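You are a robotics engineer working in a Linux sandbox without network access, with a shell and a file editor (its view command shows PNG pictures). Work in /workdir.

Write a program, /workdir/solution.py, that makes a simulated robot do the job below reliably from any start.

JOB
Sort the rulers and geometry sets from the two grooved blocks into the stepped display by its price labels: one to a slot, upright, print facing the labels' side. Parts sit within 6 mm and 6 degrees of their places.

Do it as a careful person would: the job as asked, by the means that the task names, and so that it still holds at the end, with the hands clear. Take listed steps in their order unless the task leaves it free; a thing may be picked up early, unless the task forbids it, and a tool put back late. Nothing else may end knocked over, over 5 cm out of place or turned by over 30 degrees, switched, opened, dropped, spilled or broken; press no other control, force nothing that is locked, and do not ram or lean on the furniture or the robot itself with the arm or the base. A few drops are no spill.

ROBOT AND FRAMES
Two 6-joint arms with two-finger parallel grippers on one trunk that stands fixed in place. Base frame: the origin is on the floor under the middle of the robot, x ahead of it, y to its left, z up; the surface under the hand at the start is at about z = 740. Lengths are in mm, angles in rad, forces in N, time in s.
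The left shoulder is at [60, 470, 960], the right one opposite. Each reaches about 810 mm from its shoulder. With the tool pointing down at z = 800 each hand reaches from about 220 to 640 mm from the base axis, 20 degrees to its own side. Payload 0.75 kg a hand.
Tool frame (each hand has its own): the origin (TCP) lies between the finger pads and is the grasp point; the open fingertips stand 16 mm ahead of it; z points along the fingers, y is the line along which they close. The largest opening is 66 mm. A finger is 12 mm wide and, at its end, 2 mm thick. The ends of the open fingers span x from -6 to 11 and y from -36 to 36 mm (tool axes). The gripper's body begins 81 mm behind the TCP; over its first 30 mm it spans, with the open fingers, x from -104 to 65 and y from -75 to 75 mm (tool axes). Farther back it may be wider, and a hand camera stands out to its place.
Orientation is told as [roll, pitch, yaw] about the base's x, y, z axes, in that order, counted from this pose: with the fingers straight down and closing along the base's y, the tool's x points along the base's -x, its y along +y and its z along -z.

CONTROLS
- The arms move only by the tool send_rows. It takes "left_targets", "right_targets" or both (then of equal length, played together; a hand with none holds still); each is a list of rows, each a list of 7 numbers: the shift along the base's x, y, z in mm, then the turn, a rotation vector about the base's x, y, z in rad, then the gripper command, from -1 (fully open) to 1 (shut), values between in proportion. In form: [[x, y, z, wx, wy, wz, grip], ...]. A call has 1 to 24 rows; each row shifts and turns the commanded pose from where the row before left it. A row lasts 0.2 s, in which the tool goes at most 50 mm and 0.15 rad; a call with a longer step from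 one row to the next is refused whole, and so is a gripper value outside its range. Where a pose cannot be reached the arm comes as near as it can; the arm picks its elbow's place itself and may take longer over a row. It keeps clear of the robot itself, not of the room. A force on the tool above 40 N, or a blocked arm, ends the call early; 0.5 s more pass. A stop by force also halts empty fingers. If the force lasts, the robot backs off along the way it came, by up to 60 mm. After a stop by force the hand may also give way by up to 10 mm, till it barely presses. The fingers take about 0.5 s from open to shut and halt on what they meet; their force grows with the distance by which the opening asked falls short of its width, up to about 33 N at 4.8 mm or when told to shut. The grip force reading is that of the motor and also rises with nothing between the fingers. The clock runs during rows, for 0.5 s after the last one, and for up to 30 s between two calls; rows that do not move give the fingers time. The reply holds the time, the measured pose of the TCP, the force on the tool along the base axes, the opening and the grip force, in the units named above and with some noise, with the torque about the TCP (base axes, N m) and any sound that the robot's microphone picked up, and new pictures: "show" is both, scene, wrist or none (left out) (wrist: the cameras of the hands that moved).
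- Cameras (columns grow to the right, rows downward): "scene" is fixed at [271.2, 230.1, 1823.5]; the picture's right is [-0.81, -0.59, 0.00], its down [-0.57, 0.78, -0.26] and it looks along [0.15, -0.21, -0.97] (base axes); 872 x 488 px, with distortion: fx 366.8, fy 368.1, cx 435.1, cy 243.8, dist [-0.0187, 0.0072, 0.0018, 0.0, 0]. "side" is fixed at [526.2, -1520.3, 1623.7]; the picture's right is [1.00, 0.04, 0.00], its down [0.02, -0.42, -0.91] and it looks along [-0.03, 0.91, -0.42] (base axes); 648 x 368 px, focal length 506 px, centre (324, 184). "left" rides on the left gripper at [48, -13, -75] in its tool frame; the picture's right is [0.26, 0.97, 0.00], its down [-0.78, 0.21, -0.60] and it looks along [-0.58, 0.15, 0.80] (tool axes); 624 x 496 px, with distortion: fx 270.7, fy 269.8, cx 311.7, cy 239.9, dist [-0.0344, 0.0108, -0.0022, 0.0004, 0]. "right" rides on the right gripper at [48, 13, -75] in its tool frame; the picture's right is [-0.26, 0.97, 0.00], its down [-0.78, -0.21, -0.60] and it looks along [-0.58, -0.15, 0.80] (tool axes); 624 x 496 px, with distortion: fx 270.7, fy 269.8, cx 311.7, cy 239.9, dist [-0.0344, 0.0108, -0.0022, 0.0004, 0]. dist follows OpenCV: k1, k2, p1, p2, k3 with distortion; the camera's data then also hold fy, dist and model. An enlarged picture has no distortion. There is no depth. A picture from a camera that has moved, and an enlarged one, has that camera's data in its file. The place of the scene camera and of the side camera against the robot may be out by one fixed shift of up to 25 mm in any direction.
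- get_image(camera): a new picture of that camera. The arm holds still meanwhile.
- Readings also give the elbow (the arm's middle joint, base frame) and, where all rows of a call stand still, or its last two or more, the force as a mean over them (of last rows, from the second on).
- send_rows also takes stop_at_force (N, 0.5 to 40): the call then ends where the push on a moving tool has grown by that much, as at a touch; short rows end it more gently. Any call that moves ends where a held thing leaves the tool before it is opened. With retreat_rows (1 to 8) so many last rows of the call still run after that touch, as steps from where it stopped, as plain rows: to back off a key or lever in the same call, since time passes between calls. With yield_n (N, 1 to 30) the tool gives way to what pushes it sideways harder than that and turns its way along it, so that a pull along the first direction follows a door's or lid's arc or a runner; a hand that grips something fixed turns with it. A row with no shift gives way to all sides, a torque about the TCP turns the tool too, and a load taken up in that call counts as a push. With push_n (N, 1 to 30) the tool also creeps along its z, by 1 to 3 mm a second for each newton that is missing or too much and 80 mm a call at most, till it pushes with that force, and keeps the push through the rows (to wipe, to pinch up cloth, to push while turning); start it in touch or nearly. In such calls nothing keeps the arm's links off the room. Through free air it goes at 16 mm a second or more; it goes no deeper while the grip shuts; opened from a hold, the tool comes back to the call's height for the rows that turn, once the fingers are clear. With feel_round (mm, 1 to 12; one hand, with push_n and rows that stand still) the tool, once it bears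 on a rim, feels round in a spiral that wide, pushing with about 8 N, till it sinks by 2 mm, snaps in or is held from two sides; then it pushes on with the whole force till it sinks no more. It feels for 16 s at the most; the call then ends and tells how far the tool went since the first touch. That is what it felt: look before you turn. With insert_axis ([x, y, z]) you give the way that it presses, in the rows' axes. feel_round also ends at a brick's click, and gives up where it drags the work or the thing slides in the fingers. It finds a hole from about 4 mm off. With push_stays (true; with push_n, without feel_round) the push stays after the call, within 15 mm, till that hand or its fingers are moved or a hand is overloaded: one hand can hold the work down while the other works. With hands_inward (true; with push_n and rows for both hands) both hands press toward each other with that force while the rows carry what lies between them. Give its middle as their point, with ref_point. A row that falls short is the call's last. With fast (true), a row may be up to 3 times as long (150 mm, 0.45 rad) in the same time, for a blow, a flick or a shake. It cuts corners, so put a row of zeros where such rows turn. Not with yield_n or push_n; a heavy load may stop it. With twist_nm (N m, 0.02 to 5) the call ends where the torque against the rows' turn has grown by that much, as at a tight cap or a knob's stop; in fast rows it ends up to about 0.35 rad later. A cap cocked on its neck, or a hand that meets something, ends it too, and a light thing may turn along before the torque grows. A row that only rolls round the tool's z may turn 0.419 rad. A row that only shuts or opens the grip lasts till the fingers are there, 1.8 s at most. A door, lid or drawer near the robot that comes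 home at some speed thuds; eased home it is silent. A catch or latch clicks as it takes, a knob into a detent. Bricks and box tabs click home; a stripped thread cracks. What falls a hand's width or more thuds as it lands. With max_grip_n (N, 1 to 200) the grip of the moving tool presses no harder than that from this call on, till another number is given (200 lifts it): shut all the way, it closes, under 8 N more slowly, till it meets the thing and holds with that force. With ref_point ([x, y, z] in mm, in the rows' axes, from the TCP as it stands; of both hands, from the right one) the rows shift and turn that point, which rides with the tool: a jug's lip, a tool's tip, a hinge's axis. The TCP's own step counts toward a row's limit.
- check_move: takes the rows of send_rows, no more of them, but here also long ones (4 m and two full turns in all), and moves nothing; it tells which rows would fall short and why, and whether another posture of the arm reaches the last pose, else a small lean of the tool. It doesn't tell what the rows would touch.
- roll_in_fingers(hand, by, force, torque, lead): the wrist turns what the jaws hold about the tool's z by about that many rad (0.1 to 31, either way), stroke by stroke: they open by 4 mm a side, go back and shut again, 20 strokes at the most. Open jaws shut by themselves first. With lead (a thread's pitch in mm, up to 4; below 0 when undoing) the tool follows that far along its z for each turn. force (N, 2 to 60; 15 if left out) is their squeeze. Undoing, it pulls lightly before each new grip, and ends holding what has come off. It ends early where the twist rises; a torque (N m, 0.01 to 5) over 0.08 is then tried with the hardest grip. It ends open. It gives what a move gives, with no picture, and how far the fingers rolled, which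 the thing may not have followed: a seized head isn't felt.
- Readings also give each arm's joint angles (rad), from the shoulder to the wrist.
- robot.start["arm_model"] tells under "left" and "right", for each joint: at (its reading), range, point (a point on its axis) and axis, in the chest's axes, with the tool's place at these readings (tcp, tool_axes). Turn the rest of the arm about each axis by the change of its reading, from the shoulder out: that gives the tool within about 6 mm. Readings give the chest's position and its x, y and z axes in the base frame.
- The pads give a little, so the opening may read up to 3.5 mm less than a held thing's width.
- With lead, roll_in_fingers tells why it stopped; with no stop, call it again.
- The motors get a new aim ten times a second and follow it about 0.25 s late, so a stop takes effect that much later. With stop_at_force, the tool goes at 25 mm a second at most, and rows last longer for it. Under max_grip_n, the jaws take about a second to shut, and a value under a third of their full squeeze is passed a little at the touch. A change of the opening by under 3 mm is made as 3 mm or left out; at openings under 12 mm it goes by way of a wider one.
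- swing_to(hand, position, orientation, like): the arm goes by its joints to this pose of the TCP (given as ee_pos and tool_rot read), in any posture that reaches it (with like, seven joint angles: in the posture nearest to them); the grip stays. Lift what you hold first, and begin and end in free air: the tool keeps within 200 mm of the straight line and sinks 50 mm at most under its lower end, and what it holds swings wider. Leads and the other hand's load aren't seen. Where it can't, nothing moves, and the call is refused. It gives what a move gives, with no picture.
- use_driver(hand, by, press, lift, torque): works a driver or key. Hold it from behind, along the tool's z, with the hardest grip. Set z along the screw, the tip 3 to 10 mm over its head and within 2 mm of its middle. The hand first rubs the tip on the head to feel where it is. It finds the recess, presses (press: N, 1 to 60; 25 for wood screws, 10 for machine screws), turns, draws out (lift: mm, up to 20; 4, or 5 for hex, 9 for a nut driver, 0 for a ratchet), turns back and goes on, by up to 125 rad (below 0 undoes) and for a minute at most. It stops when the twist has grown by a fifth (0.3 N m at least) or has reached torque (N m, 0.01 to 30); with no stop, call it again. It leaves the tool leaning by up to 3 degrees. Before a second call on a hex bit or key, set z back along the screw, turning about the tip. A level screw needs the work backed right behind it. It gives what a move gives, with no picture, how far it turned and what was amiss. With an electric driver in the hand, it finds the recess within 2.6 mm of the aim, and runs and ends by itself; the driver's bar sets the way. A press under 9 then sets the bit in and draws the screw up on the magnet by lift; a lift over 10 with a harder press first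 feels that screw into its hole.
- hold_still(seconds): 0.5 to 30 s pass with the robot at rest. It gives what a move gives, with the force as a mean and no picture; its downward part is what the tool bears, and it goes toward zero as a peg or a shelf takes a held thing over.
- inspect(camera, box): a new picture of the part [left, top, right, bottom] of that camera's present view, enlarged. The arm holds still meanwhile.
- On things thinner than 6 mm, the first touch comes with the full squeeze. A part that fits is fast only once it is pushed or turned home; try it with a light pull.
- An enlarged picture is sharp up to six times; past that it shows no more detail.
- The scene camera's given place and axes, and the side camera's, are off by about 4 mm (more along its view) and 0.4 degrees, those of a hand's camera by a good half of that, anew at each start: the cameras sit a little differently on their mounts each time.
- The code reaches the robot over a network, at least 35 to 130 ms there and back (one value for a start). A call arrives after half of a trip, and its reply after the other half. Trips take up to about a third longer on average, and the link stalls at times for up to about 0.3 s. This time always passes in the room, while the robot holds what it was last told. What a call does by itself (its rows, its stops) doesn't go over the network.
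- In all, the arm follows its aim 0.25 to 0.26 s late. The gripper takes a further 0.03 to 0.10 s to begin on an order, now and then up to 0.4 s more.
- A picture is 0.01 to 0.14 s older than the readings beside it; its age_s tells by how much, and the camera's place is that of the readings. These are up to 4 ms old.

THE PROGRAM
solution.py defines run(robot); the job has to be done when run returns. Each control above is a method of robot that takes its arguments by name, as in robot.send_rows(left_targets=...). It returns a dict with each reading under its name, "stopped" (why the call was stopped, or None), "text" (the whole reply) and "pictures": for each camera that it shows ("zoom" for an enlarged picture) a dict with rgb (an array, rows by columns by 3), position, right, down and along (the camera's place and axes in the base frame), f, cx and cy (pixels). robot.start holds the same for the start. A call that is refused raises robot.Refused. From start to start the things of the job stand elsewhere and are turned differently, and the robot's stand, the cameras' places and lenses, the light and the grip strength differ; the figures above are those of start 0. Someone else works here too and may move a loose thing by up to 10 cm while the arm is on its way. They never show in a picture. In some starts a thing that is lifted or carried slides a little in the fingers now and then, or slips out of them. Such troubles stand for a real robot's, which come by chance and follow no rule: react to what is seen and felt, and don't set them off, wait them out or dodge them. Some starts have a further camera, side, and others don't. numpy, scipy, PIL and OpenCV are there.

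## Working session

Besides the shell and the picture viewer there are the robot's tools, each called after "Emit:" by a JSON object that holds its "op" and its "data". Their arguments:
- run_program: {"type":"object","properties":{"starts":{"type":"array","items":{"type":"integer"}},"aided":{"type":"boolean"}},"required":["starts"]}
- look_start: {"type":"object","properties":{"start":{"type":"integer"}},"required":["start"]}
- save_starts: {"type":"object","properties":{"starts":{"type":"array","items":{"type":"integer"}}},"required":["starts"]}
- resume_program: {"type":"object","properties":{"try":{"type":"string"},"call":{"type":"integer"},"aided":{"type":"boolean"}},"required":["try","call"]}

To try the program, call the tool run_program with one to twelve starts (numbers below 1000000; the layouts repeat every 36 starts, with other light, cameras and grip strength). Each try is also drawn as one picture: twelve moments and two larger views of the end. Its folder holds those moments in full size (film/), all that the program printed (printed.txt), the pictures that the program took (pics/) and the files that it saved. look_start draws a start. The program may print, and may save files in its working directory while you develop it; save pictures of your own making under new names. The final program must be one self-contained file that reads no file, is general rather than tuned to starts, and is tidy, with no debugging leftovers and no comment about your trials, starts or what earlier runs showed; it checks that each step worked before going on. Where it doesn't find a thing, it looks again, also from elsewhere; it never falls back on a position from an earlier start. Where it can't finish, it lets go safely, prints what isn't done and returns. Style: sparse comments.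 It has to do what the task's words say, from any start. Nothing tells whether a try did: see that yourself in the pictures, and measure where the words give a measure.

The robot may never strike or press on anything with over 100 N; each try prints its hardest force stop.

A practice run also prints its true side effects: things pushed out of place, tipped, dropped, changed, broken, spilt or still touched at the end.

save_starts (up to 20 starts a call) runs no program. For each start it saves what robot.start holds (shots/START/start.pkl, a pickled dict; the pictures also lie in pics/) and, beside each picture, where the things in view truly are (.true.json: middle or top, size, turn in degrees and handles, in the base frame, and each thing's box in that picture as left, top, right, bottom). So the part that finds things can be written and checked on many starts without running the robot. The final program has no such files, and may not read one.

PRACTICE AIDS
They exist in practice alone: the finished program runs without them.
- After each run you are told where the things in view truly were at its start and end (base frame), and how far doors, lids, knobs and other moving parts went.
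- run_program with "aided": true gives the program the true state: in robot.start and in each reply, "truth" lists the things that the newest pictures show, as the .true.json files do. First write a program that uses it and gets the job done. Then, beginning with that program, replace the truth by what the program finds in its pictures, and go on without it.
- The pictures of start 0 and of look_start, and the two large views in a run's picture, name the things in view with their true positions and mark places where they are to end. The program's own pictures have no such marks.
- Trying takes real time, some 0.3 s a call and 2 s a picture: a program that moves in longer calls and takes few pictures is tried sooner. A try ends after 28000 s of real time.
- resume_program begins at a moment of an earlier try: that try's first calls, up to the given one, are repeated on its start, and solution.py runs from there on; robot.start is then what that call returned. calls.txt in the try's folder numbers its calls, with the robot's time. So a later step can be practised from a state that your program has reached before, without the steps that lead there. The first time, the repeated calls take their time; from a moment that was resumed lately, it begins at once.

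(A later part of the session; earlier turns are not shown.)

```bash
cd /workdir/dev; cat p6_plan.py
```

```text
# ---------------------------------------------------------------- grasps and the order of work

PAD = np.array([1.5, 0.0, 10.0])
PICK_OPENING, RELEASE_OPENING, PASS_OPENING = 22.0, 14.0, 34.0
BACK_OFF, LIFT, HOVER = 42.0, 62.0, 18.0
LEAST_CLEARANCE = 4.5
PASS_COST, SCREEN_COST = 3.0, 1.0
ROOM = np.array([0.2, 0.2, 0.45, 0.3, 0.4, 0.3])


def grasp_poses(kind):
    """Tool poses in an item's frame: the fingers on its faces, the hand slanted in its plane."""
    width, _, height = SIZES[kind]
    spots = [(slant, height - 18) for slant in range(-90, 91, 15)]
    spots += [(slant, height - drop) for slant in (-90, -75, 75, 90) for drop in (55, 95)]
    spots += [(slant, 22) for slant in (-135, -90, 90, 135, 180)]
    grasps = []
    for (slant, z), flip in itertools.product(spots, (0, np.pi)):
        R = about(1, np.radians(slant)) @ about(2, flip) @ TOOL_DOWN
        grasps.append(pose([(17 - width / 2) * R[0, 2], 0, z] - R @ PAD, R))
    return np.array(grasps)


GRASPS = {kind: grasp_poses(kind) for kind in SIZES}
HOLDS = [(hand, g) for hand in HANDS for g in range(len(GRASPS['long ruler']))]


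def station_poses(count=500):
    """Poses of an item's middle where it may pass from hand to hand."""
    rng = np.random.default_rng(0)
    R = turn(rng.normal(size=(count, 3)) * [0.9, 0.9, 0]) @ about(2, rng.uniform(0, 2 * np.pi, count))
    return pose(rng.uniform([170, -160, 1010], [430, 160, 1250], (count, 3)), R)


STATIONS = {kind: station_poses() @ pose([0, 0, -size[2] / 2]) for kind, size in SIZES.items()}


def backed(T, distance=BACK_OFF):
    return T @ pose([0, 0, -distance])


def upright(T):
    return pose(T[:3, 3], about(2, yaw_of(T)))


def strain(q):
    return (np.maximum(0, 1 - np.minimum(q - LOW, HIGH - q) / ROOM) ** 2).sum(-1)


def tightness(clearance):
    return np.where(clearance < LEAST_CLEARANCE, np.inf, 4 * np.maximum(0, 1 - clearance / 18) ** 2)


def sweep(hand, phases, boxes):
    """Strain, and clearance from each box, of moves given as (tool poses, balls) for each of their phases."""
    qs, oks = zip(*[posture(hand, T) for T, _ in phases])
    ok = np.all(oks, 0) & (np.abs(np.diff(qs, axis=0)).max((0, 2), initial=0) < 0.5)
    cost, clear = np.full(len(ok), np.inf), np.full((len(ok), len(boxes)), 99.0)
    if ok.any():
        cost[ok] = np.max([strain(q[ok]) for q in qs], 0)
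        for q, (_, balls) in zip(qs, phases):
            centres, radii = arm_balls(hand, q[ok], balls)
            clear[ok] = np.minimum(clear[ok], box_gaps(centres[:, :-3], radii[:-3], boxes))
    return cost, clear


def site_options(grasps, T, opening, boxes):
    """For each hand and grasp: strain and clearances of taking an item that stands at T, or of leaving it there."""
    at, straight = T @ grasps, upright(T) @ grasps
    results = [sweep(hand, [(backed(at, d), hand_balls(hand, opening)) for d in (BACK_OFF, BACK_OFF / 2, 0)]
                     + [(shifted(straight, z * UP), hand_balls(hand, 3)) for z in (5, LIFT / 2, LIFT)], boxes)
               for hand in HANDS]
    return np.concatenate([r[0] for r in results]), np.concatenate([r[1] for r in results])


def station_costs(kind, boxes):
    """The cost of each hold at each of the places where an item may pass from hand to hand."""
    balls = item_balls(kind, np.eye(4))
    free = box_gaps(apply(STATIONS[kind], balls[:, :3]), balls[:, 3], boxes).min(1) > 40
    T = (STATIONS[kind][None] @ GRASPS[kind][:, None]).reshape(-1, 4, 4)
    costs = []
    for hand in HANDS:
        cost, clear = sweep(hand, [(backed(T, d), hand_balls(hand, PASS_OPENING)) for d in (BACK_OFF + 15, 0)], boxes)
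        costs.append(np.where(free, (cost + tightness(clear.min(1) - 25)).reshape(-1, len(free)), np.inf))
    return np.vstack(costs)


def pass_costs(kind, stations):
    """The cost of passing an item from each hold to each other one."""
    left, right = (hand_balls(hand, PASS_OPENING) for hand in HANDS)
    G, n = GRASPS[kind], len(GRASPS[kind])
    clear = np.min([ball_gaps(apply(backed(G, a), left[:, :3])[:, None], left[:, 3],
                              apply(backed(G, b), right[:, :3])[None], right[:, 3])
                    for a, b in ((0, 0), (BACK_OFF, 0), (0, BACK_OFF))], 0)
    costs = np.full((2 * n, 2 * n), np.inf)
    costs[:n, n:] = PASS_COST + tightness(clear - 10) + (stations[:n, None] + stations[None, n:]).min(-1)
    costs[n:, :n] = costs[:n, n:].T
    return costs


class Plan:
    """Which item goes to which slot when, and by which holds."""

    def __init__(self, world, earlier=None):
        self.world = world
        self.sites = [item for item in world.items if item.holder != 'display'] + SLOTS
        self.kinds = [world.column_kinds[s[0]] if s in SLOTS else s.kind for s in self.sites]
        self.first_slot = len(self.sites) - len(SLOTS)
        self.homes = [('display', seat(s)) if s in SLOTS else s.home for s in self.sites]
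        poses = [world.frame(thing) @ local for thing, local in self.homes]
        boxes = [standing_box(kind, T, s in SLOTS) for s, kind, T in zip(self.sites, self.kinds, poses)]
        self.strain, self.clear = [], []
        for k, (site, kind, T) in enumerate(zip(self.sites, self.kinds, poses)):
            cost, clear = site_options(GRASPS[kind], T, RELEASE_OPENING if site in SLOTS else PICK_OPENING,
                                       boxes + world.fixed_boxes())
            clear[:, k] = 99
            self.strain.append(cost)
            self.clear.append(np.c_[clear[:, :len(boxes)], clear[:, len(boxes):].min(1) - 8])
        self.strain, self.clear = np.array(self.strain), np.array(self.clear)
        far = np.array([np.linalg.norm(T[:2, 3]) for T in poses])
        column = np.array([s[0] if s in SLOTS else np.nan for s in self.sites])
        self.screened_by = (column[:, None] == column) & (far[:, None] > far + 15)
        self.stations = earlier.stations if earlier else {k: station_costs(k, world.rough_boxes()) for k in SIZES}
        self.passes = earlier.passes if earlier else {k: pass_costs(k, self.stations[k]) for k in SIZES}

    def present(self):
        filled = [item.slot for item in self.world.items]
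        return np.array([s in filled if s in SLOTS else s.holder in THINGS[1:] for s in self.sites])

    def costs(self, present):
        return self.strain + tightness(self.clear[:, :, np.r_[present, True]].min(-1))

    def spread(self, kind, costs):
        """Least costs of reaching each hold with no, one, two and three passes."""
        levels = [costs]
        for _ in range(3):
            levels.append((levels[-1][:, None] + self.passes[kind]).min(0))
        return np.array(levels)

    def chain(self, kind, starts, ends, least_passes=0):
        """The cheapest holds in a row, from costs at the first one and at the last one."""
        levels = self.spread(kind, starts)
        totals = np.where(np.arange(len(levels))[:, None] < least_passes, np.inf, levels + ends)
        n, hold = np.unravel_index(totals.argmin(), totals.shape)
        if np.isinf(totals[n, hold]):
            return None
        holds = [hold]
        for level in levels[:n][::-1]:
            holds.append((level + self.passes[kind][:, holds[-1]]).argmin())
        return holds[::-1]

    def slots_left_out(self, filled):
        """How many slots cannot be filled, judged by taking a full display apart again."""
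        slots = np.arange(self.first_slot, len(self.sites))
        standing = np.ones(len(slots), bool)
        while True:
            clear = self.clear[slots][:, :, np.r_[slots[standing], -1]].min(-1)
            free = np.isfinite(self.strain[slots] + tightness(clear)).any(1) & standing & ~filled
            if not free.any():
                return int((standing & ~filled).sum())
            standing &= ~free

    def order(self, width=12):
        """Moves (item, slot), as many as can be done, by a beam search; far slots rather come first."""
        first, beam, known = self.first_slot, [(0.0, self.present(), [])], {}
        while True:
            options = {}
            for spent, present, moves in beam:
                costs = self.costs(present)
                reach = {i: self.spread(self.kinds[i], costs[i]).min(0) for i in np.flatnonzero(present[:first])}
                for i, j in itertools.product(reach, first + np.flatnonzero(~present[first:])):
                    cost = spent + (reach[i] + costs[j]).min() + SCREEN_COST * (self.screened_by[:, j] & ~present).sum()
                    if self.kinds[i] == self.kinds[j] and np.isfinite(cost):
                        after = present.copy()
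                        after[[i, j]] = False, True
                        if cost < options.get(after.tobytes(), [np.inf])[0]:
                            options[after.tobytes()] = cost, after, moves + [(self.sites[i], self.sites[j])]
            if not options:
                return beam[0][2]
            beam = sorted(options.values(), key=lambda o: o[0] + self.outlook(o[1], known))[:width]

    def outlook(self, present, known):
        """A guess at what the rest of the work costs."""
        first = self.first_slot
        filled, waiting = present[first:], np.flatnonzero(present[:first])
        if filled.tobytes() not in known:
            costs = self.costs(np.r_[np.zeros(first, bool), filled])
            rest = 50 * self.slots_left_out(filled) + np.minimum(costs[first:][~filled].min(1), 50).sum()
            ends = {kind: self.spread(kind, costs[first:][~filled & (np.array(self.kinds[first:]) == kind)]
                                      .min(0, initial=np.inf)).min(0) for kind in SIZES}
            known[filled.tobytes()] = rest, [min((costs[i] + ends[self.kinds[i]]).min() - ends[self.kinds[i]].min(), 50)
                                             if np.isfinite(ends[self.kinds[i]].min()) else 0 for i in range(first)]
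        rest, each = known[filled.tobytes()]
        return rest + sum(each[i] for i in waiting)




# ---------------------------------------------------------------- bringing things within reach

TIP = np.array([2.5, 0.0, 16.0])
WALL_OPENING = 22.0
MOST_SHIFT, MOST_TURN = 41.0, 0.42
# How far from its middle a thing's weight rests on the table, on average.
BEARING = {'display': 130.0, 'block': 100.0}


@dataclass
class Shove:
    """The display is drawn by the wall before one of its slots; a block is pushed on a side."""
    thing: str
    point: np.ndarray
    shift: np.ndarray
    after: np.ndarray
    hand: str = None
    tool: np.ndarray = None

    def tool_at(self, fraction, tool, before):
        turned = self.after[:3, :3] @ before[:3, :3].T if self.thing == 'display' else np.eye(3)
        R = turn(fraction * turn_vector(turned)) @ tool[..., :3, :3]
        return pose(self.point + fraction * self.shift - R @ TIP, R)

    def clear_of(self, tool, distance):
        return backed(tool, distance) if self.thing == 'display' else shifted(tool, -distance * unit(self.shift))


def slid(shape, T, point, shift):
    """Where a thing ends on the table when one point of it is shifted."""
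    for k in range(4):
        across = np.cross(UP, point + shift * k / 4 - T[:3, 3]) / BEARING[shape]
        move = np.linalg.solve(np.eye(3) + np.outer(across, across), shift / 4)
        T = pose(T[:3, 3] + move, about(2, across @ move / BEARING[shape]) @ T[:3, :3])
    return T


def handles(thing):
    """Points of a thing by which it can be moved, each with a way to move it."""
    if thing == 'display':
        return [(slot_mouth(slot) - [0, 12.5, 10], about(2, k * np.pi / 8)[0]) for slot in SLOTS for k in range(16)]
    return [(about(2, k * np.pi / 2) @ [-BLOCK_HALF[k % 2], along, 25], about(2, k * np.pi / 2 + skew)[:, 0])
            for k in range(4) for along in (-78, -40, 0, 40, 78) for skew in (-0.3, 0, 0.3)]


def awkwardness(grasps, T):
    """How hard it is to reach the sites on a thing at T, given the top grasps of each in its frame."""
    at = np.array([T @ grasps, shifted(T @ grasps, LIFT * UP)])
    costs = [strain(posture(hand, at)[0] * [1, 1, 1, 1, 1, 0]) + np.maximum(stretch(hand, at) - 590, 0) / 8
             for hand in HANDS]
    return ((np.max(costs, 1) + 2.5 * (1 - grasps[..., 2, 2] ** 2)).min((0, 2)) ** 2).sum()


class Shoves:
    """Finds a small move of the display or of a block that lets more of the work be done."""

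    def __init__(self, plan, origins):
        self.plan, self.world, self.origins = plan, plan.world, origins

    def supposing(self, shove):
        world = copy.copy(self.world)
        world.calibration = copy.deepcopy(world.calibration)
        world.calibration.put(shove.thing, shove.after, 1)
        return world

    def candidates(self, thing):
        world, T = self.world, self.world.frame(thing)
        sites = ([(world.column_kinds[s[0]], seat(s)) for s in SLOTS] if thing == 'display'
                 else [(item.kind, item.local) for item in world.items if item.holder == thing])
        if not sites:
            return []
        grasps = np.array([local @ GRASPS[kind][:26:2] for kind, local in sites])
        now, found = awkwardness(grasps, T), []
        for (point, way), distance in itertools.product(handles(thing), (18, 32, 46, 60, 72)):
            point, shift = apply(T, point), distance * T[:3, :3] @ way
            after = slid(shape_of(thing), T, point, shift)
            moved, turned = gap(after, self.origins[thing])
            if moved < MOST_SHIFT and turned < MOST_TURN:
                found.append((awkwardness(grasps, after) - now + moved / 100, Shove(thing, point, shift, after)))
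        return sorted((f for f in found if f[0] < 0), key=lambda f: f[0])

    def elbow_room(self, thing, T):
        outline = footprint(shape_of(thing), T) + 20 * UP
        points = np.linspace(outline, np.roll(outline, 1, 0), 12).reshape(1, -1, 3)
        others = self.world.room()[1:] + [self.world.bound(name) for name in THINGS if name != thing]
        return box_gaps(points, np.zeros(48), others).min()

    def fit_hand(self, shove):
        """Chooses the hand and its pose; tells whether there is any."""
        before, rng = self.world.frame(shove.thing), self.world.rng
        if shove.thing == 'display':
            R = before[:3, :3] @ np.array([about(1, slant) @ about(2, flip) @ TOOL_DOWN
                                           for slant in np.linspace(-0.6, 0.6, 7) for flip in (0, np.pi)])
        else:
            way = unit(shove.shift)
            z = unit(rng.uniform([0.3, -0.7, 0.4], [1.2, 0.7, 1.2], (200, 3)) @ [way, np.cross(UP, way), -UP])
            y = unit(np.cross(z, rng.normal(size=z.shape)))
            R = np.stack([np.cross(y, z), y, z], -1)
        start, best = shove.tool_at(0, pose(R=R), before), 3.0
        for hand in HANDS:
            balls = hand_balls(hand, WALL_OPENING if shove.thing == 'display' else 3)
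            rear = balls[balls[:, 2] < -20]
            a, near = sweep(hand, [(shove.clear_of(start, 30), balls), (start, rear)], self.world.boxes())
            b, far = sweep(hand, [(shove.tool_at(1, start, before), rear)], self.supposing(shove).boxes())
            costs = np.maximum(a, b) + tightness(np.minimum(near, far).min(1) - 3)
            if costs.min() < best:
                best, shove.hand, shove.tool = costs.min(), hand, start[costs.argmin()]
        return shove.hand is not None

    def best(self, possible):
        """The most useful shove, given how many items can be placed without one; None if none helps."""
        options = []
        for thing in THINGS:
            room, tried = min(self.elbow_room(thing, self.world.frame(thing)), 8) - 1, []
            for gain, shove in self.candidates(thing):
                like = any(np.dot(gap(shove.after, other), [1, 150]) < 10 for other in tried)
                if len(tried) < 7 and not like and self.elbow_room(thing, shove.after) > room and self.fit_hand(shove):
                    tried.append(shove.after)
                    more = len(Plan(self.supposing(shove), self.plan).order(4)) - possible
                    options.append((gain / 30 - more, shove))
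        worth, shove = min(options, key=lambda o: o[0], default=(0, None))
        return shove if worth < -0.1 else None
```

```bash
cd /workdir/dev; cat p7_look.py
```

```text
# ---------------------------------------------------------------- looking

CAMERAS = ('scene', *HANDS)
FAINT, PLAIN = 0.06, 0.09
POOR_FIT, SURE_FIT = 0.2, 0.42


def corners(T, half):
    return apply(T, np.array(list(itertools.product((-1, 1), repeat=3))) * half)


def face_points(kind, T, margin=0.0):
    width, _, height = SIZES[kind]
    return apply(T, [[x * (width / 2 + margin), 0, z] for x in (-1, 0, 1)
                     for z in np.linspace(-margin, height + margin, 8)])


def apart(sights, taken, most):
    return np.min([np.full(len(sights), most)] + [np.linalg.norm(sights - s, axis=1) for s in taken], 0)


class Eyes:
    """Takes pictures and keeps the world's things and the calibration up to date with them."""

    def __init__(self, world):
        self.world, self.robot, self.calibration = world, world.robot, world.calibration
        self.lenses = {name: View(world.robot.start['pictures'][name]) for name in CAMERAS}

    def imagined(self, camera, T=None):
        """The view of a camera without a picture; of a hand's camera also with the tool at T."""
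        world, view = self.world, copy.copy(self.lenses[camera])
        bodies = [world.body(hand, T if hand == camera else None, bare=True) for hand in HANDS]
        if camera in HANDS:
            q = world.arms[camera].q if T is None else self.calibration.readings_for(camera, T)
            view.given = forward(camera, q) @ CAMERA_MOUNT[camera]
        view.T = self.calibration.camera(camera, view.given)
        view.balls = tuple(np.concatenate(part) for part in zip(*bodies))
        return view

    def photograph(self, camera, points=None):
        """A picture, enlarged on these points where that pays."""
        whole = self.imagined(camera)
        low, high = np.zeros(2), whole.size
        if points is not None:
            pixels = whole.project(points)
            size = whole.size * np.clip(((np.ptp(pixels, axis=0) + 12) / whole.size).max(), 1 / 5, 1)
            low = np.clip((pixels.min(0) + pixels.max(0) - size) / 2, 0, whole.size - size)
            high = low + size
        if high[0] - low[0] > 0.85 * whole.size[0]:
            picture = self.robot.get_image(camera=camera)['pictures'][camera]
        else:
            picture = self.robot.inspect(camera=camera, box=[int(v) for v in (*low, *high)])['pictures']['zoom']
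        view = View(picture, whole.balls)
        view.camera, view.T = camera, self.calibration.camera(camera, view.given)
        return view

    def match(self, view, thing):
        """Finds a thing in a view near where it is expected, and learns from that."""
        view.T = self.calibration.camera(view.camera, view.given)
        doubt, T = self.calibration.doubt(view.camera, view.given, thing), self.world.frame(thing)
        covariance = locate_camera(view, shape_of(thing), T, np.clip(3 * doubt, 6, 90), self.world.screens())
        seen = inverse(T) @ view.T
        matched = covariance is not None and self.calibration.update(view.camera, view.given, thing, seen, covariance)
        view.T = self.world.frame(thing) @ seen if matched else self.calibration.camera(view.camera, view.given)
        log('match', view.camera, thing, matched, round(doubt, 1), getattr(view, 'share', None), round(getattr(self.calibration, 'surprise', 0)))
        return matched

    def observe(self, camera, thing):
        margin = min(3 * self.calibration.doubt(camera, self.imagined(camera).given, thing), 60)
        half = np.r_[np.abs(footprint(shape_of(thing), np.eye(4))[0, :2]), 45]
        return self.match(self.photograph(camera, corners(self.world.frame(thing) @ pose(45 * UP), half + margin)), thing)

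    def edge_count(self, view, thing):
        return len(visible_edges(view, shape_of(thing), self.world.frame(thing), self.world.screens())[0])

    def confirm(self, thing, first):
        """Checks, with the cameras as they stand, that a thing is still in its place."""
        cameras = [c for c in sorted(CAMERAS, key=lambda c: c != first) if self.edge_count(self.imagined(c), thing) > 85]
        log('confirm', thing, cameras)
        if cameras and not any(self.observe(camera, thing) for camera in cameras):
            raise Moved(thing)

    def viewpoints(self, hand, target, distances, elevations, count=1500, coming=(), lifts=(0.15, 0.45)):
        """Free tool poses from which the hand's camera shows the target, and how far the arm is from them."""
        rng = self.world.rng
        around, up = rng.uniform(0, 2 * np.pi, count), rng.uniform(*elevations, count)
        ways = np.c_[np.cos(up) * np.cos(around), np.cos(up) * np.sin(around), np.sin(up)]
        T = looking(hand, target + ways * rng.uniform(*distances, (count, 1)), target,
                    rng.normal(size=count) * 1.2, rng.uniform(*lifts, count))
        q, ok = posture(hand, T)
        ok &= strain(q) < 0.6
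        if ok.any():
            ok[ok] = self.world.space(hand, coming).clearance(q[ok]) > 38
        return T[ok], np.linalg.norm((q[ok] - self.world.arms[hand].posture) * LEVER, axis=1)

    def go_to_best(self, hand, poses, scores):
        return any(self.world.try_go(hand, poses[k]) for k in np.argsort(-np.array(scores))[:4])

    def overviews(self, targets):
        """Whole pictures: from the fixed camera first, then from the free hands, held high."""
        yield self.photograph('scene')
        for target in targets:
            hand = HANDS[int(target[1] < 0)]
            hand = OTHER[hand] if self.world.held(hand) else hand
            poses, travel = self.viewpoints(hand, np.array(target), (480, 620), (0.8, 1.4))
            if self.go_to_best(hand, poses, -travel):
                yield self.photograph(hand)
                self.world.park(hand)

    def map_table(self):
        world, display, blocks = self.world, None, []
        for hand, arm in world.arms.items():
            if arm.T[2, 3] < 1095:
                rise = shifted(arm.T, np.linspace(0, 1105 - arm.T[2, 3], 12)[:, None] * UP)
                arm.follow(posture(hand, rise)[0])
        for hand in HANDS:
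            world.park(hand)
        for view in self.overviews([(500, y, TABLE) for y in (50, 350, -300, -50, 450, -400)]):
            display = search_display(view, 15.0) if display is None else display
            blocks += [T for T in search_blocks(view, 15.0) if all(gap(T, other)[0] > 150 for other in blocks)]
            if display is not None and len(blocks) > 1:
                break
        else:
            raise Trouble('the display and the two blocks were not found')
        for thing, T in zip(THINGS, [display] + sorted(blocks[:2], key=lambda T: -T[1, 3])):
            self.calibration.put(thing, T, 20)
        for thing in THINGS:
            self.observe('scene', thing)
        world.sign = sign_box(search_sign(self.photograph('scene'), display), display)
        world.left_wall = max(600, world.frame('left block')[1, 3] + 235)

    def calibrate(self, hand, thing='display', enough=1.6, most=9):
        """Looks at a thing from postures in which it is least well known."""
        for _ in range(most):
            poses, travel = self.viewpoints(hand, apply(self.world.frame(thing), 60 * UP), (230, 460), (0.45, 1.45))
            views = [self.imagined(hand, T) for T in poses[:60]]
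            doubt = np.array([self.calibration.doubt(hand, view.given, thing) for view in views])
            counts = np.array([self.edge_count(view, thing) for view in views])
            log('calibrate', hand, len(poses), doubt.max(initial=0).round(1))
            if doubt.max(initial=0) < enough:
                return
            score = np.log(np.minimum(doubt, 10)) + np.minimum(counts, 300) / 150 - travel[:60] / 1500
            if self.go_to_best(hand, poses, score):
                self.observe(hand, thing)

    def relocate(self, thing, reach):
        """Finds a thing that has moved."""
        world, T = self.world, self.world.frame(thing)
        for view in self.overviews([T[:3, 3]] * 3):
            found = seek_thing(view, shape_of(thing), T, reach, world.screens(lambda item: item.holder == thing))
            if found is not None:
                break
        else:
            raise Trouble(f'the {thing} was not found again')
        log('RELOCATED', thing, step_between(T, found) * [1, 1, 1, 57.3, 57.3, 57.3])
        self.calibration.put(thing, found, 4)
        self.match(view, thing)
        hand = HANDS[int(found[1, 3] < 0)]
        self.calibrate(OTHER[hand] if world.held(hand) else hand, thing, 1.8, 3)

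    def study(self, hand, thing, count, survey):
        """Adds pictures of a block to its survey, from sides as far apart as can be had."""
        frame, outline = self.world.frame(thing), corners(*self.world.bound(thing))
        target = apply(frame, 135 * UP)
        for _ in range(count):
            poses, travel = self.viewpoints(hand, target, (300, 650), (0.05, 0.95), 4000)
            sights = unit((poses @ CAMERA_MOUNT[hand])[:, :3, 3] - target)
            scores = 3 * apart(sights, survey.sights, 0.7) + 2 * np.minimum(np.abs(sights @ frame[:3, 1]), 0.75)
            best = np.argsort(travel / 3000 - scores)[:40]
            shown = np.array([self.imagined(hand, T).sees(outline, [self.world.sign]).mean() for T in poses[best]])
            if self.go_to_best(hand, poses[best], scores[best] - travel[best] / 3000 + 3 * shown):
                view = self.photograph(hand, outline)
                if not self.match(view, thing):
                    self.confirm(thing, 'scene')
                survey.add(view, self.world.frame(thing))

    def survey(self):
        """Finds the items that stand in the blocks: as many of each kind as still have a slot."""
        world, blocks = self.world, THINGS[1:]
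        world.items = [item for item in world.items if item.holder not in blocks]
        world.unexplored, surveys = list(blocks), {block: Survey() for block in blocks}
        for block in blocks:
            view = self.photograph('scene', corners(*world.bound(block)))
            if self.match(view, block):
                surveys[block].add(view, world.frame(block))
        for own in (6, 3, 3):
            for hand in HANDS:
                self.study(hand, hand + ' block', own, surveys[hand + ' block'])
                self.study(hand, OTHER[hand] + ' block', 2, surveys[OTHER[hand] + ' block'])
                world.park(hand)
            found, wanted = [], world.missing_kinds()
            for score, kind, local, block in sorted(((*f, block) for block in blocks for f in surveys[block].findings()),
                                                    key=lambda f: -f[0]):
                log('finding', block, kind, round(score, 2), local[:3, 3], local[1, 1:3])
                if kind in wanted and score > FAINT:
                    wanted.remove(kind)
                    found.append((score, Item(kind, block, local)))
            if not wanted and all(score > PLAIN for score, _ in found):
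                break
        world.items += [item for _, item in found]
        world.unexplored = []

    def before(self, item):
        """What may hide an item."""
        return self.world.screens(lambda other: other is not item) + self.world.solids()

    def face(self, hand, item, taken=(), coming=()):
        """Brings a hand's camera before an item's face, away from the sights already taken; gives the sight."""
        world, T = self.world, self.world.pose(item)
        points = face_points(item.kind, T)
        middle, others = points.mean(0), self.before(item)
        poses, travel = self.viewpoints(hand, middle, (190, 560), (-0.3, 1.2), 6000, coming, (0.25, 0.5))
        sights = (poses @ CAMERA_MOUNT[hand])[:, :3, 3] - middle
        far, sights = np.linalg.norm(sights, axis=1), unit(sights)
        scores = 4 * np.minimum(np.abs(sights @ T[:3, 1]), 0.9) + 4 * apart(sights, taken, 0.45) - travel / 3500 - far / 1000
        best = np.argsort(-scores)[:100]
        for k in best:
            view = self.imagined(hand, poses[k])
            scores[k] += 5 * view.sees(points, others).mean()
            scores[k] -= hidden_by_boxes(view.eye, 1.5 * points - 0.5 * view.eye, others[:len(world.items) - 1]).mean()
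            scores[k] += 0.7 * min(self.edge_count(view, 'display'), 140) / 140 if len(coming) else 0
        if not self.go_to_best(hand, poses[best], scores[best]):
            return None
        sight = unit(self.imagined(hand).eye - middle)
        log('face', hand, len(poses), round(sight @ T[:3, 1], 2), round(self.imagined(hand).sees(points, others).mean(), 2))
        return sight

    def portrait(self, camera, item, margin=20.0):
        return self.photograph(camera, face_points(item.kind, self.world.pose(item), margin))

    def refit(self, item, facing=False, swings=(0.0,)):
        """Corrects a held item's place in the fingers by one picture; gives the fit and how far the foot moved."""
        wide, before = len(swings) > 1, self.world.pose(item)
        view = self.photograph(OTHER[item.holder]) if wide else self.portrait(OTHER[item.holder], item)
        pivot = apply(inverse(item.local), PAD) * [1, 0, 1]

        def best_fit(T, pivot):
            return max((fit_print(view, item.kind, T @ pose(pivot, about(1, swing)) @ pose(-pivot), pivot,
                                  self.before(item), 40 if wide else 16) for swing in swings), key=lambda f: f[1])

        T, score = best_fit(before, pivot)
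        if facing:
            mirrored, rival = best_fit(turned_over(before), pivot * [-1, 1, 1])
            log('facing', round(score, 2), round(rival, 2), round(item.trust, 2))
            item.trust += score - rival if max(score, rival) > POOR_FIT else 0
            if item.trust < 0:
                T, score, item.trust = mirrored, rival, -item.trust
        log('refit', item.kind, round(score, 2), (inverse(before) @ T)[[0, 2], 3], round(57.3 * gap(before, T)[1], 1))
        if score > POOR_FIT:
            item.local = inverse(self.world.frame(item.holder)) @ T
        dev_truth(self.world, item)
        return score, gap(before, T)[0]

    def examine(self, item):
        """Finds how an item that is held up in free air sits in the fingers, and which way it faces."""
        taken, best = [], 0.0
        for k in range(5):
            taken += [sight for sight in [self.face(OTHER[item.holder], item, taken)] if sight is not None]
            swings = np.arange(-5, 6) * 0.55 if k > 1 and best < POOR_FIT else (0.0,)
            score, moved = self.refit(item, item.trust < 0.12, swings)
            best = max(best, score)
            if item.trust > 0.06 and (score > SURE_FIT or (score > POOR_FIT and moved < 4)):
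                return
        if best < POOR_FIT:
            raise Dropped(f'the {item.kind} is not seen in the {item.holder} hand')

    def watch(self, item, thing, coming):
        """Sets the free hand to watch an item that hangs over a thing, and checks the places of both."""
        watcher, taken = OTHER[item.holder], []
        for _ in range(3):
            taken += [sight for sight in [self.face(watcher, item, taken, coming)] if sight is not None]
            self.confirm(thing, watcher)
            score, moved = self.refit(item)
            if score > SURE_FIT or (score > POOR_FIT and moved < 5):
                return

    def stands(self, item, watcher):
        """Checks that an item stands where it was put."""
        T, taken = self.world.pose(item), []
        for _ in range(3):
            seen, score = fit_print(self.portrait(watcher, item), item.kind, T, np.zeros(3), self.before(item), 8, 0.06)
            log('stands', round(score, 2), (inverse(T) @ seen)[[0, 2], 3], round(57.3 * gap(seen, T)[1], 1))
            if score > 0.8 * POOR_FIT and gap(seen, T)[0] < 7:
                return True
            taken += [sight for sight in [self.face(watcher, item, taken)] if sight is not None]
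        return False
```

```bash
cd /workdir/dev; cat p8_job.py
```

```text
# ---------------------------------------------------------------- the job

PLAY = np.array([2.8, 2.3])
AIMS = grid(6, 0.5, *np.eye(3)[:2])[:, :2]


def chance_to_fit(aim):
    """For each error of the foot's place: how likely the foot enters when it is aimed so."""
    return (1 / (1 + np.exp((np.abs(aim[..., None, :] - AIMS) - PLAY) / 0.4))).prod(-1)


class Insertion:
    """Puts a held item into a slot or a groove."""

    def __init__(self, eyes, item, thing, seated):
        self.eyes, self.world, self.item, self.thing = eyes, eyes.world, item, thing
        self.arm, self.seated = self.world.arms[item.holder], seated
        self.depth = SLOT_DEPTH if thing == 'display' else GROOVE_DEPTH

    def foot(self):
        """Where the item's foot is, from the mouth."""
        return (inverse(self.world.frame(self.thing) @ self.seated) @ self.world.pose(self.item))[:3, 3] - self.depth * UP

    def over(self, height, aim=(0, 0)):
        """The tool's pose with the item's foot at this height over the mouth."""
        return self.world.frame(self.thing) @ self.seated @ pose([*aim, self.depth + height]) @ inverse(self.item.local)

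    def workable(self):
        """Whether the hand, as it holds the item, has reach and room there."""
        cost, clear = site_options(inverse(self.item.local)[None], self.world.frame(self.thing) @ self.seated,
                                   RELEASE_OPENING, self.world.boxes())
        k = HANDS.index(self.arm.hand)
        return np.isfinite(cost[k]) and clear[k].min() > LEAST_CLEARANCE - 3

    def settle(self, aim):
        """Brings the foot just over the mouth, as exactly as the arm allows."""
        self.arm.glide(self.over(HOVER - 4, aim), 10, 4, apply(self.item.local, [[0, 0, 0], [0, 0, 150]]))
        for height in (10, 7, 6, 5.5, 5, 4.5):
            self.arm.step_to(self.over(height, aim))
            log('settle', self.foot())
            if height < 10 and np.abs(self.foot()[:2] - aim).max() < 1.1:
                return

    def sink(self, goal, step, aim):
        """Lowers the foot to a height; gives the place where it met something before that, if it did."""
        arm, pressed, touch = self.arm, 0.0, None
        for _ in range(20):
            foot = self.foot()
            log('foot', foot, round(pressed, 1))
            if foot[2] < goal + 2 or pressed > 1.2 * step:
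                break
            down = min(step, foot[2] - goal)
            steering = 0 if foot[2] > -4 else 0.6
            arm.step_to(between(shifted(arm.T, -down * UP), self.over(foot[2] - down, aim), [steering])[0])
            lost = down - foot[2] + self.foot()[2]
            pressed = pressed + lost if lost > 0.4 * down else 0.0
            touch = (foot if touch is None else touch) if pressed else None
        if pressed:
            arm.shift([0, 0, pressed, 0, 0, 0])
        return None if self.foot()[2] < goal + 3 else self.foot() if touch is None else touch

    def attempt(self, aim):
        """Lowers the item all the way; gives where its foot was if it did not go in."""
        self.settle(aim)
        entry, touch = self.foot(), self.sink(-7, 4, aim)
        if touch is None:
            self.eyes.refit(self.item)
            if self.foot()[2] < -2 and gap(self.arm.T, self.over(-7))[1] < 0.07:
                self.sink(2.5 - self.depth, 8, aim)
                self.eyes.refit(self.item)
                if 5 < self.foot()[2] + self.depth < 25:
                    self.sink(2.5 - self.depth, 5, aim)
                if self.foot()[2] < 9 - self.depth:
                    return None
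        log('MISSED', self.foot(), aim)
        self.draw_out()
        self.eyes.refit(self.item)
        return (entry if touch is None else touch)[:2]

    def draw_out(self):
        self.arm.glide(shifted(self.arm.T, max(HOVER - self.foot()[2], 0) * UP), 11, 4)

    def insert(self):
        """Tells whether the item went in; it stops early where the hold has become a bad one."""
        coming = [self.over(-self.depth), backed(self.over(-self.depth))]
        self.world.go(self.arm.hand, self.over(HOVER), coming)
        self.eyes.watch(self.item, self.thing, coming)
        belief = np.exp(-0.5 * (AIMS ** 2).sum(1) / 1.6 ** 2)
        for k in range(8):
            if k % 3 == 2:
                self.eyes.watch(self.item, self.thing, coming)
            if not self.workable():
                return False
            missed = self.attempt(AIMS[(chance_to_fit(AIMS) @ belief).argmax()])
            if missed is None:
                return True
            belief *= 1.08 - chance_to_fit(missed)
        return False


class Job:
    def __init__(self, robot):
        self.world = World(robot)
        self.eyes = Eyes(self.world)
        self.plan, self.moves, self.origins, self.shoves_left = None, [], {}, 8
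        self.outdated, self.unconfirmed = True, []

    def explore(self):
        self.eyes.map_table()
        for hand in HANDS:
            self.eyes.calibrate(hand)
            self.world.park(hand)
        self.origins = {thing: self.world.frame(thing) for thing in THINGS}

    def shove(self, shove):
        world, thing, arm = self.world, shove.thing, self.world.arms[shove.hand]
        log('SHOVE', thing, shove.hand, shove.point, shove.shift, step_between(world.frame(thing), shove.after) * [1, 1, 1, 57.3, 57.3, 57.3])
        before = world.frame(thing)
        arm.open_to(WALL_OPENING if thing == 'display' else 0)
        world.go(shove.hand, shove.clear_of(shove.tool, 35), [shove.tool, shove.tool_at(1, shove.tool, before)])
        arm.glide(shove.clear_of(shove.tool, 22))
        self.eyes.confirm(thing, shove.hand)
        drift = world.frame(thing) @ inverse(before)
        arm.glide(drift @ shove.clear_of(shove.tool, 12), 8, 1)
        arm.glide(drift @ shove.tool, 6)
        if thing == 'display':
            arm.open_to(0)
            log('wall', arm.opening)
        if thing != 'display' or 11 < arm.opening < 20:
            arm.haul(drift @ shove.tool_at(1, shove.tool, before))
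        point, tip = apply(drift, shove.point), apply(arm.T, TIP)
        world.calibration.put(thing, slid(shape_of(thing), world.frame(thing), point, (tip - point) * [1, 1, 0]), 10)
        if thing == 'display':
            arm.open_to(WALL_OPENING)
        arm.glide(shove.clear_of(arm.T, 40), 14, 5)
        world.park(shove.hand)
        self.eyes.relocate(thing, 22.5)

    def make_plan(self):
        """Orders the work; things that are too far for it are moved a little first."""
        while True:
            self.plan = Plan(self.world)
            self.moves = self.plan.order()
            log('PLAN', len(self.moves), self.plan.first_slot)
            if len(self.moves) == self.plan.first_slot or not self.shoves_left:
                return
            shove = Shoves(self.plan, self.origins).best(len(self.moves))
            if shove is None:
                return
            self.shoves_left -= 1
            self.shove(shove)

    def grip(self, arm, item):
        arm.open_to(0)
        log('grip', arm.hand, item.kind, arm.opening)
        if arm.opening > 6 or (arm.opening < 0.8 and item.kind != 'violet ruler'):
            arm.open_to(PICK_OPENING)
            arm.glide(backed(arm.T), 14, 5)
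            raise Missed(f'the {item.kind} is not between the fingers')
        self.world.hand_to(item, arm.hand)
        # The pads centre the item and square it up.
        pad = apply(inverse(item.local), PAD) * [1, 0, 1]
        normal = item.local[:3, 1] * np.sign(item.local[1, 1])
        R = turn(np.cross(normal, [0, 1, 0])) @ item.local[:3, :3]
        item.local = pose(PAD - R @ pad, R)

    def pick(self, item, hold):
        world, (hand, g), block = self.world, HOLDS[hold], item.holder
        arm, grasp = world.arms[hand], GRASPS[item.kind][g]
        arm.open_to(PICK_OPENING)
        world.go(hand, backed(world.pose(item) @ grasp), [world.pose(item) @ grasp])
        arm.glide(backed(world.pose(item) @ grasp, 34))
        self.eyes.confirm(block, hand)
        standing = world.pose(item)
        log('arrived', arm.glide(standing @ grasp, 11))
        self.grip(arm, item)
        straight = upright(standing) @ inverse(item.local)
        arm.glide(shifted(straight, 8 * UP), 8, 3)
        arm.glide(shifted(straight, LIFT * UP), 13, 3)
        world.calibration.loosen(block, 0.7)

    def hold_up(self, item, holds):
        """Takes an item to a handy place in free air, for one hold or for a pass between two, and examines it."""
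        world, stations = self.world, STATIONS[item.kind]
        costs = self.plan.stations[item.kind][holds].sum(0) + 0.3 * (1 - stations[:, 2, 2])
        grasps = [inverse(item.local)] + [GRASPS[item.kind][HOLDS[hold][1]] for hold in holds[1:]]
        bodies = []
        for hand, grasp in zip((item.holder, OTHER[item.holder]), grasps):
            q, ok = posture(hand, stations @ grasp)
            costs = costs + np.where(ok, np.linalg.norm((q - world.arms[hand].posture) * LEVER, axis=1) / 3000, np.inf)
            bodies += arm_balls(hand, q, body_balls(hand))
        if len(holds) > 1:
            costs = costs + np.where(ball_gaps(*bodies) > 20, 0, np.inf)
        else:
            toward = unit(shoulder(OTHER[item.holder]) + [250, 0, 200] - apply(stations, 100 * UP))
            costs = costs - 0.5 * np.abs((toward * stations[:, :3, 1]).sum(1))
        if np.isinf(costs.min()):
            raise Blocked('there is no free place to hold the item up')
        world.go(item.holder, stations[(costs + world.rng.uniform(0, 0.15, len(costs))).argmin()] @ grasps[0])
        self.eyes.examine(item)

    def hand_over(self, item, old, new):
        world, (giving, _), (taking, g) = self.world, HOLDS[old], HOLDS[new]
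        giver, taker, grasp = world.arms[giving], world.arms[taking], GRASPS[item.kind][g]
        self.hold_up(item, [old, new])
        if self.hold_of(item) != old:
            return
        taker.open_to(PASS_OPENING)
        if not world.try_go(taking, backed(world.pose(item) @ grasp, BACK_OFF + 15)):
            raise Blocked(f'the {taking} arm has no free way')
        taker.glide(backed(world.pose(item) @ grasp, 38), 15, 3)
        taker.glide(backed(world.pose(item) @ grasp, 12), 14, 3)
        log('arrived', taker.glide(world.pose(item) @ grasp, 14, 1.0))
        self.grip(taker, item)
        giver.open_to(PASS_OPENING)
        giver.glide(backed(giver.T, BACK_OFF + 15), 20, 6)

    @staticmethod
    def hold_of(item):
        """The hold that comes nearest to how an item is held."""
        off = [np.dot(gap(grasp, inverse(item.local)), [1, 100]) for grasp in GRASPS[item.kind]]
        return HOLDS.index((item.holder, int(np.argmin(off))))

    def deliver(self, item, site):
        """Brings a held item to a site, passing it from hand to hand where its hold does not suit."""
        plan, k, examined = self.plan, self.plan.sites.index(site), False
        thing, local = plan.homes[k]
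        for _ in range(12):
            hold, insertion = self.hold_of(item), Insertion(self.eyes, item, thing, upright(local))
            starts = np.where(np.arange(len(HOLDS)) == hold, 0, np.inf)
            holds = plan.chain(item.kind, starts, plan.costs(plan.present())[k], 0 if insertion.workable() else 1)
            if holds is None:
                break
            log('CHAIN', [gname(h) for h in holds])
            try:
                if len(holds) > 1:
                    self.hand_over(item, *holds[:2])
                elif not examined:
                    self.hold_up(item, holds)
                elif insertion.insert():
                    self.release(item, thing, local, site if site in SLOTS else None)
                    return True
                elif insertion.workable():
                    plan.strain[k, hold] += 4 * PASS_COST
            except (Blocked, Missed) as trouble:
                log('TROUBLE', trouble)
                if len(holds) > 1:
                    plan.passes[item.kind][hold, holds[1]] += 2 * PASS_COST
                elif examined:
                    plan.strain[k, hold] += 4 * PASS_COST
            examined = True
        plan.strain[k] += 10 * PASS_COST
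        return False

    def release(self, item, thing, local, slot):
        arm = self.world.arms[item.holder]
        arm.open_to(RELEASE_OPENING)
        item.holder, item.local, item.slot = thing, local, slot
        arm.glide(backed(arm.T), 14, 4)
        self.world.calibration.loosen(thing, 0.7)
        if not self.eyes.stands(item, OTHER[arm.hand]):
            self.unconfirmed.append(item)

    def move(self, item, slot):
        """Takes an item to a slot, or else back to where it was; tells whether it got to the slot."""
        plan = self.plan
        if item.holder not in HANDS:
            i, j, costs = plan.sites.index(item), plan.sites.index(slot), plan.costs(plan.present())
            holds = plan.chain(item.kind, costs[i], costs[j])
            if holds is None:
                return False
            log('MOVE', item.kind, i, slot, [gname(h) for h in holds])
            try:
                self.pick(item, holds[0])
            except Blocked:
                plan.strain[i, holds[0]] = np.inf
                return False
        if self.deliver(item, slot):
            return True
        if not self.deliver(item, item):
            raise Trouble(f'the {item.kind} can be put neither in the display nor back')
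        return False

    def carry_on(self):
        """Does the next move; tells whether there was one."""
        world = self.world
        if not any(world.held(hand) for hand in HANDS):
            if world.unexplored:
                self.eyes.survey()
            if self.outdated:
                self.make_plan()
                self.outdated = False
        elif self.outdated:
            self.plan = Plan(world)
        if not self.moves:
            return False
        self.moves = self.moves[1:] if self.move(*self.moves[0]) else self.plan.order()
        return True

    def recover(self, trouble):
        world = self.world
        log('TROUBLE', repr(trouble))
        self.outdated = True
        if isinstance(trouble, Moved):
            thing = trouble.args[0]
            for hand in HANDS:
                world.withdraw(hand)
            self.eyes.relocate(thing, 112.5)
            self.origins[thing] = world.frame(thing)
        elif isinstance(trouble, Missed):
            world.unexplored = list(THINGS[1:])
        else:
            raise trouble

    def run(self):
        self.explore()
        for _ in range(60):
            try:
                if not self.carry_on():
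                    break
            except Trouble as trouble:
                self.recover(trouble)
        for hand in HANDS:
            self.world.park(hand)
```

```bash
cd /workdir/dev; cat pm.sh ls.sh t30.py; wc -l mock.py; cat rec.py
```

```text
#!/bin/bash
# mock runs on two cores
cd /workdir/dev; printf '%s\n' "$@" | OMP_NUM_THREADS=1 OPENBLAS_NUM_THREADS=1 xargs -P2 -n1 python mock.py 2>&1
#!/bin/bash
# short summary of run logs
for f in "$@"; do echo "$(basename $f): moves $(grep -c ' MOVE' $f/log.txt) missed $(grep -c MISSED $f/log.txt) chains $(grep -c CHAIN $f/log.txt) refit $(grep -c ' refit' $f/log.txt) poor $(awk '$2=="refit" && $5<0.17' $f/log.txt | wc -l) nomatch $(grep -c 'match.*False' $f/log.txt) faces $(grep -c ' face ' $f/log.txt) shoves $(grep -c SHOVE $f/log.txt) trouble $(grep -c TROUBLE $f/log.txt) stop $(grep -c STOPPED $f/log.txt)"; done
from lib import *
if 'CD' in os.environ: BEARING.update(display=float(os.environ['CD']),block=float(os.environ['CB']))
for s in map(int,sys.argv[1:]):
    w=true_world(s); origin={n:w.frame(n) for n in THINGS}; P=Plan(w); m=P.order(); out=[14-len(m)]; t=time.time()
    for k in range(6):
        if len(m)==14: break
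        sh=Shoves(P,origin).best(len(m))
        if sh is None: out.append('NONE'); break
        w.calibration.put(sh.thing,sh.after,1); P=Plan(w,P); m=P.order(); d,a=gap(sh.after,origin[sh.thing])
        out.append(f"| {sh.thing[0]}{np.linalg.norm(sh.shift):.0f}{sh.hand[0].upper()} {d:.0f}mm {np.degrees(a):.0f}d ->{14-len(m)}")
    print(s,round(time.time()-t),*out,flush=True)
63 mock.py
# dev only: logs every call and reply (without pictures)
import pickle,time
class Rec:
    def __init__(s,robot):
        s._r=robot; s.start=robot.start; s.Refused=robot.Refused; s._f=open('calls.pkl','wb'); s.n=0; s.truth=None; s.note=''
        s._put('start',{},robot.start,0)
    def _put(s,name,kw,r,dt):
        d={k:v for k,v in r.items() if k not in('pictures','text')}
        pickle.dump((s.n,name,kw,d,dt,s.note),s._f); s._f.flush()
    def __getattr__(s,name):
        f=getattr(s._r,name)
        def g(**kw):
            t=time.time(); r=f(**kw); s.n+=1; s.truth=r.get("truth") or s.truth; s._put(name,kw,r,time.time()-t); return r
        return g
def calls(folder):
    f=open(folder+'/calls.pkl','rb'); out=[]
    while True:
        try: out.append(pickle.load(f))
        except Exception: return out
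```

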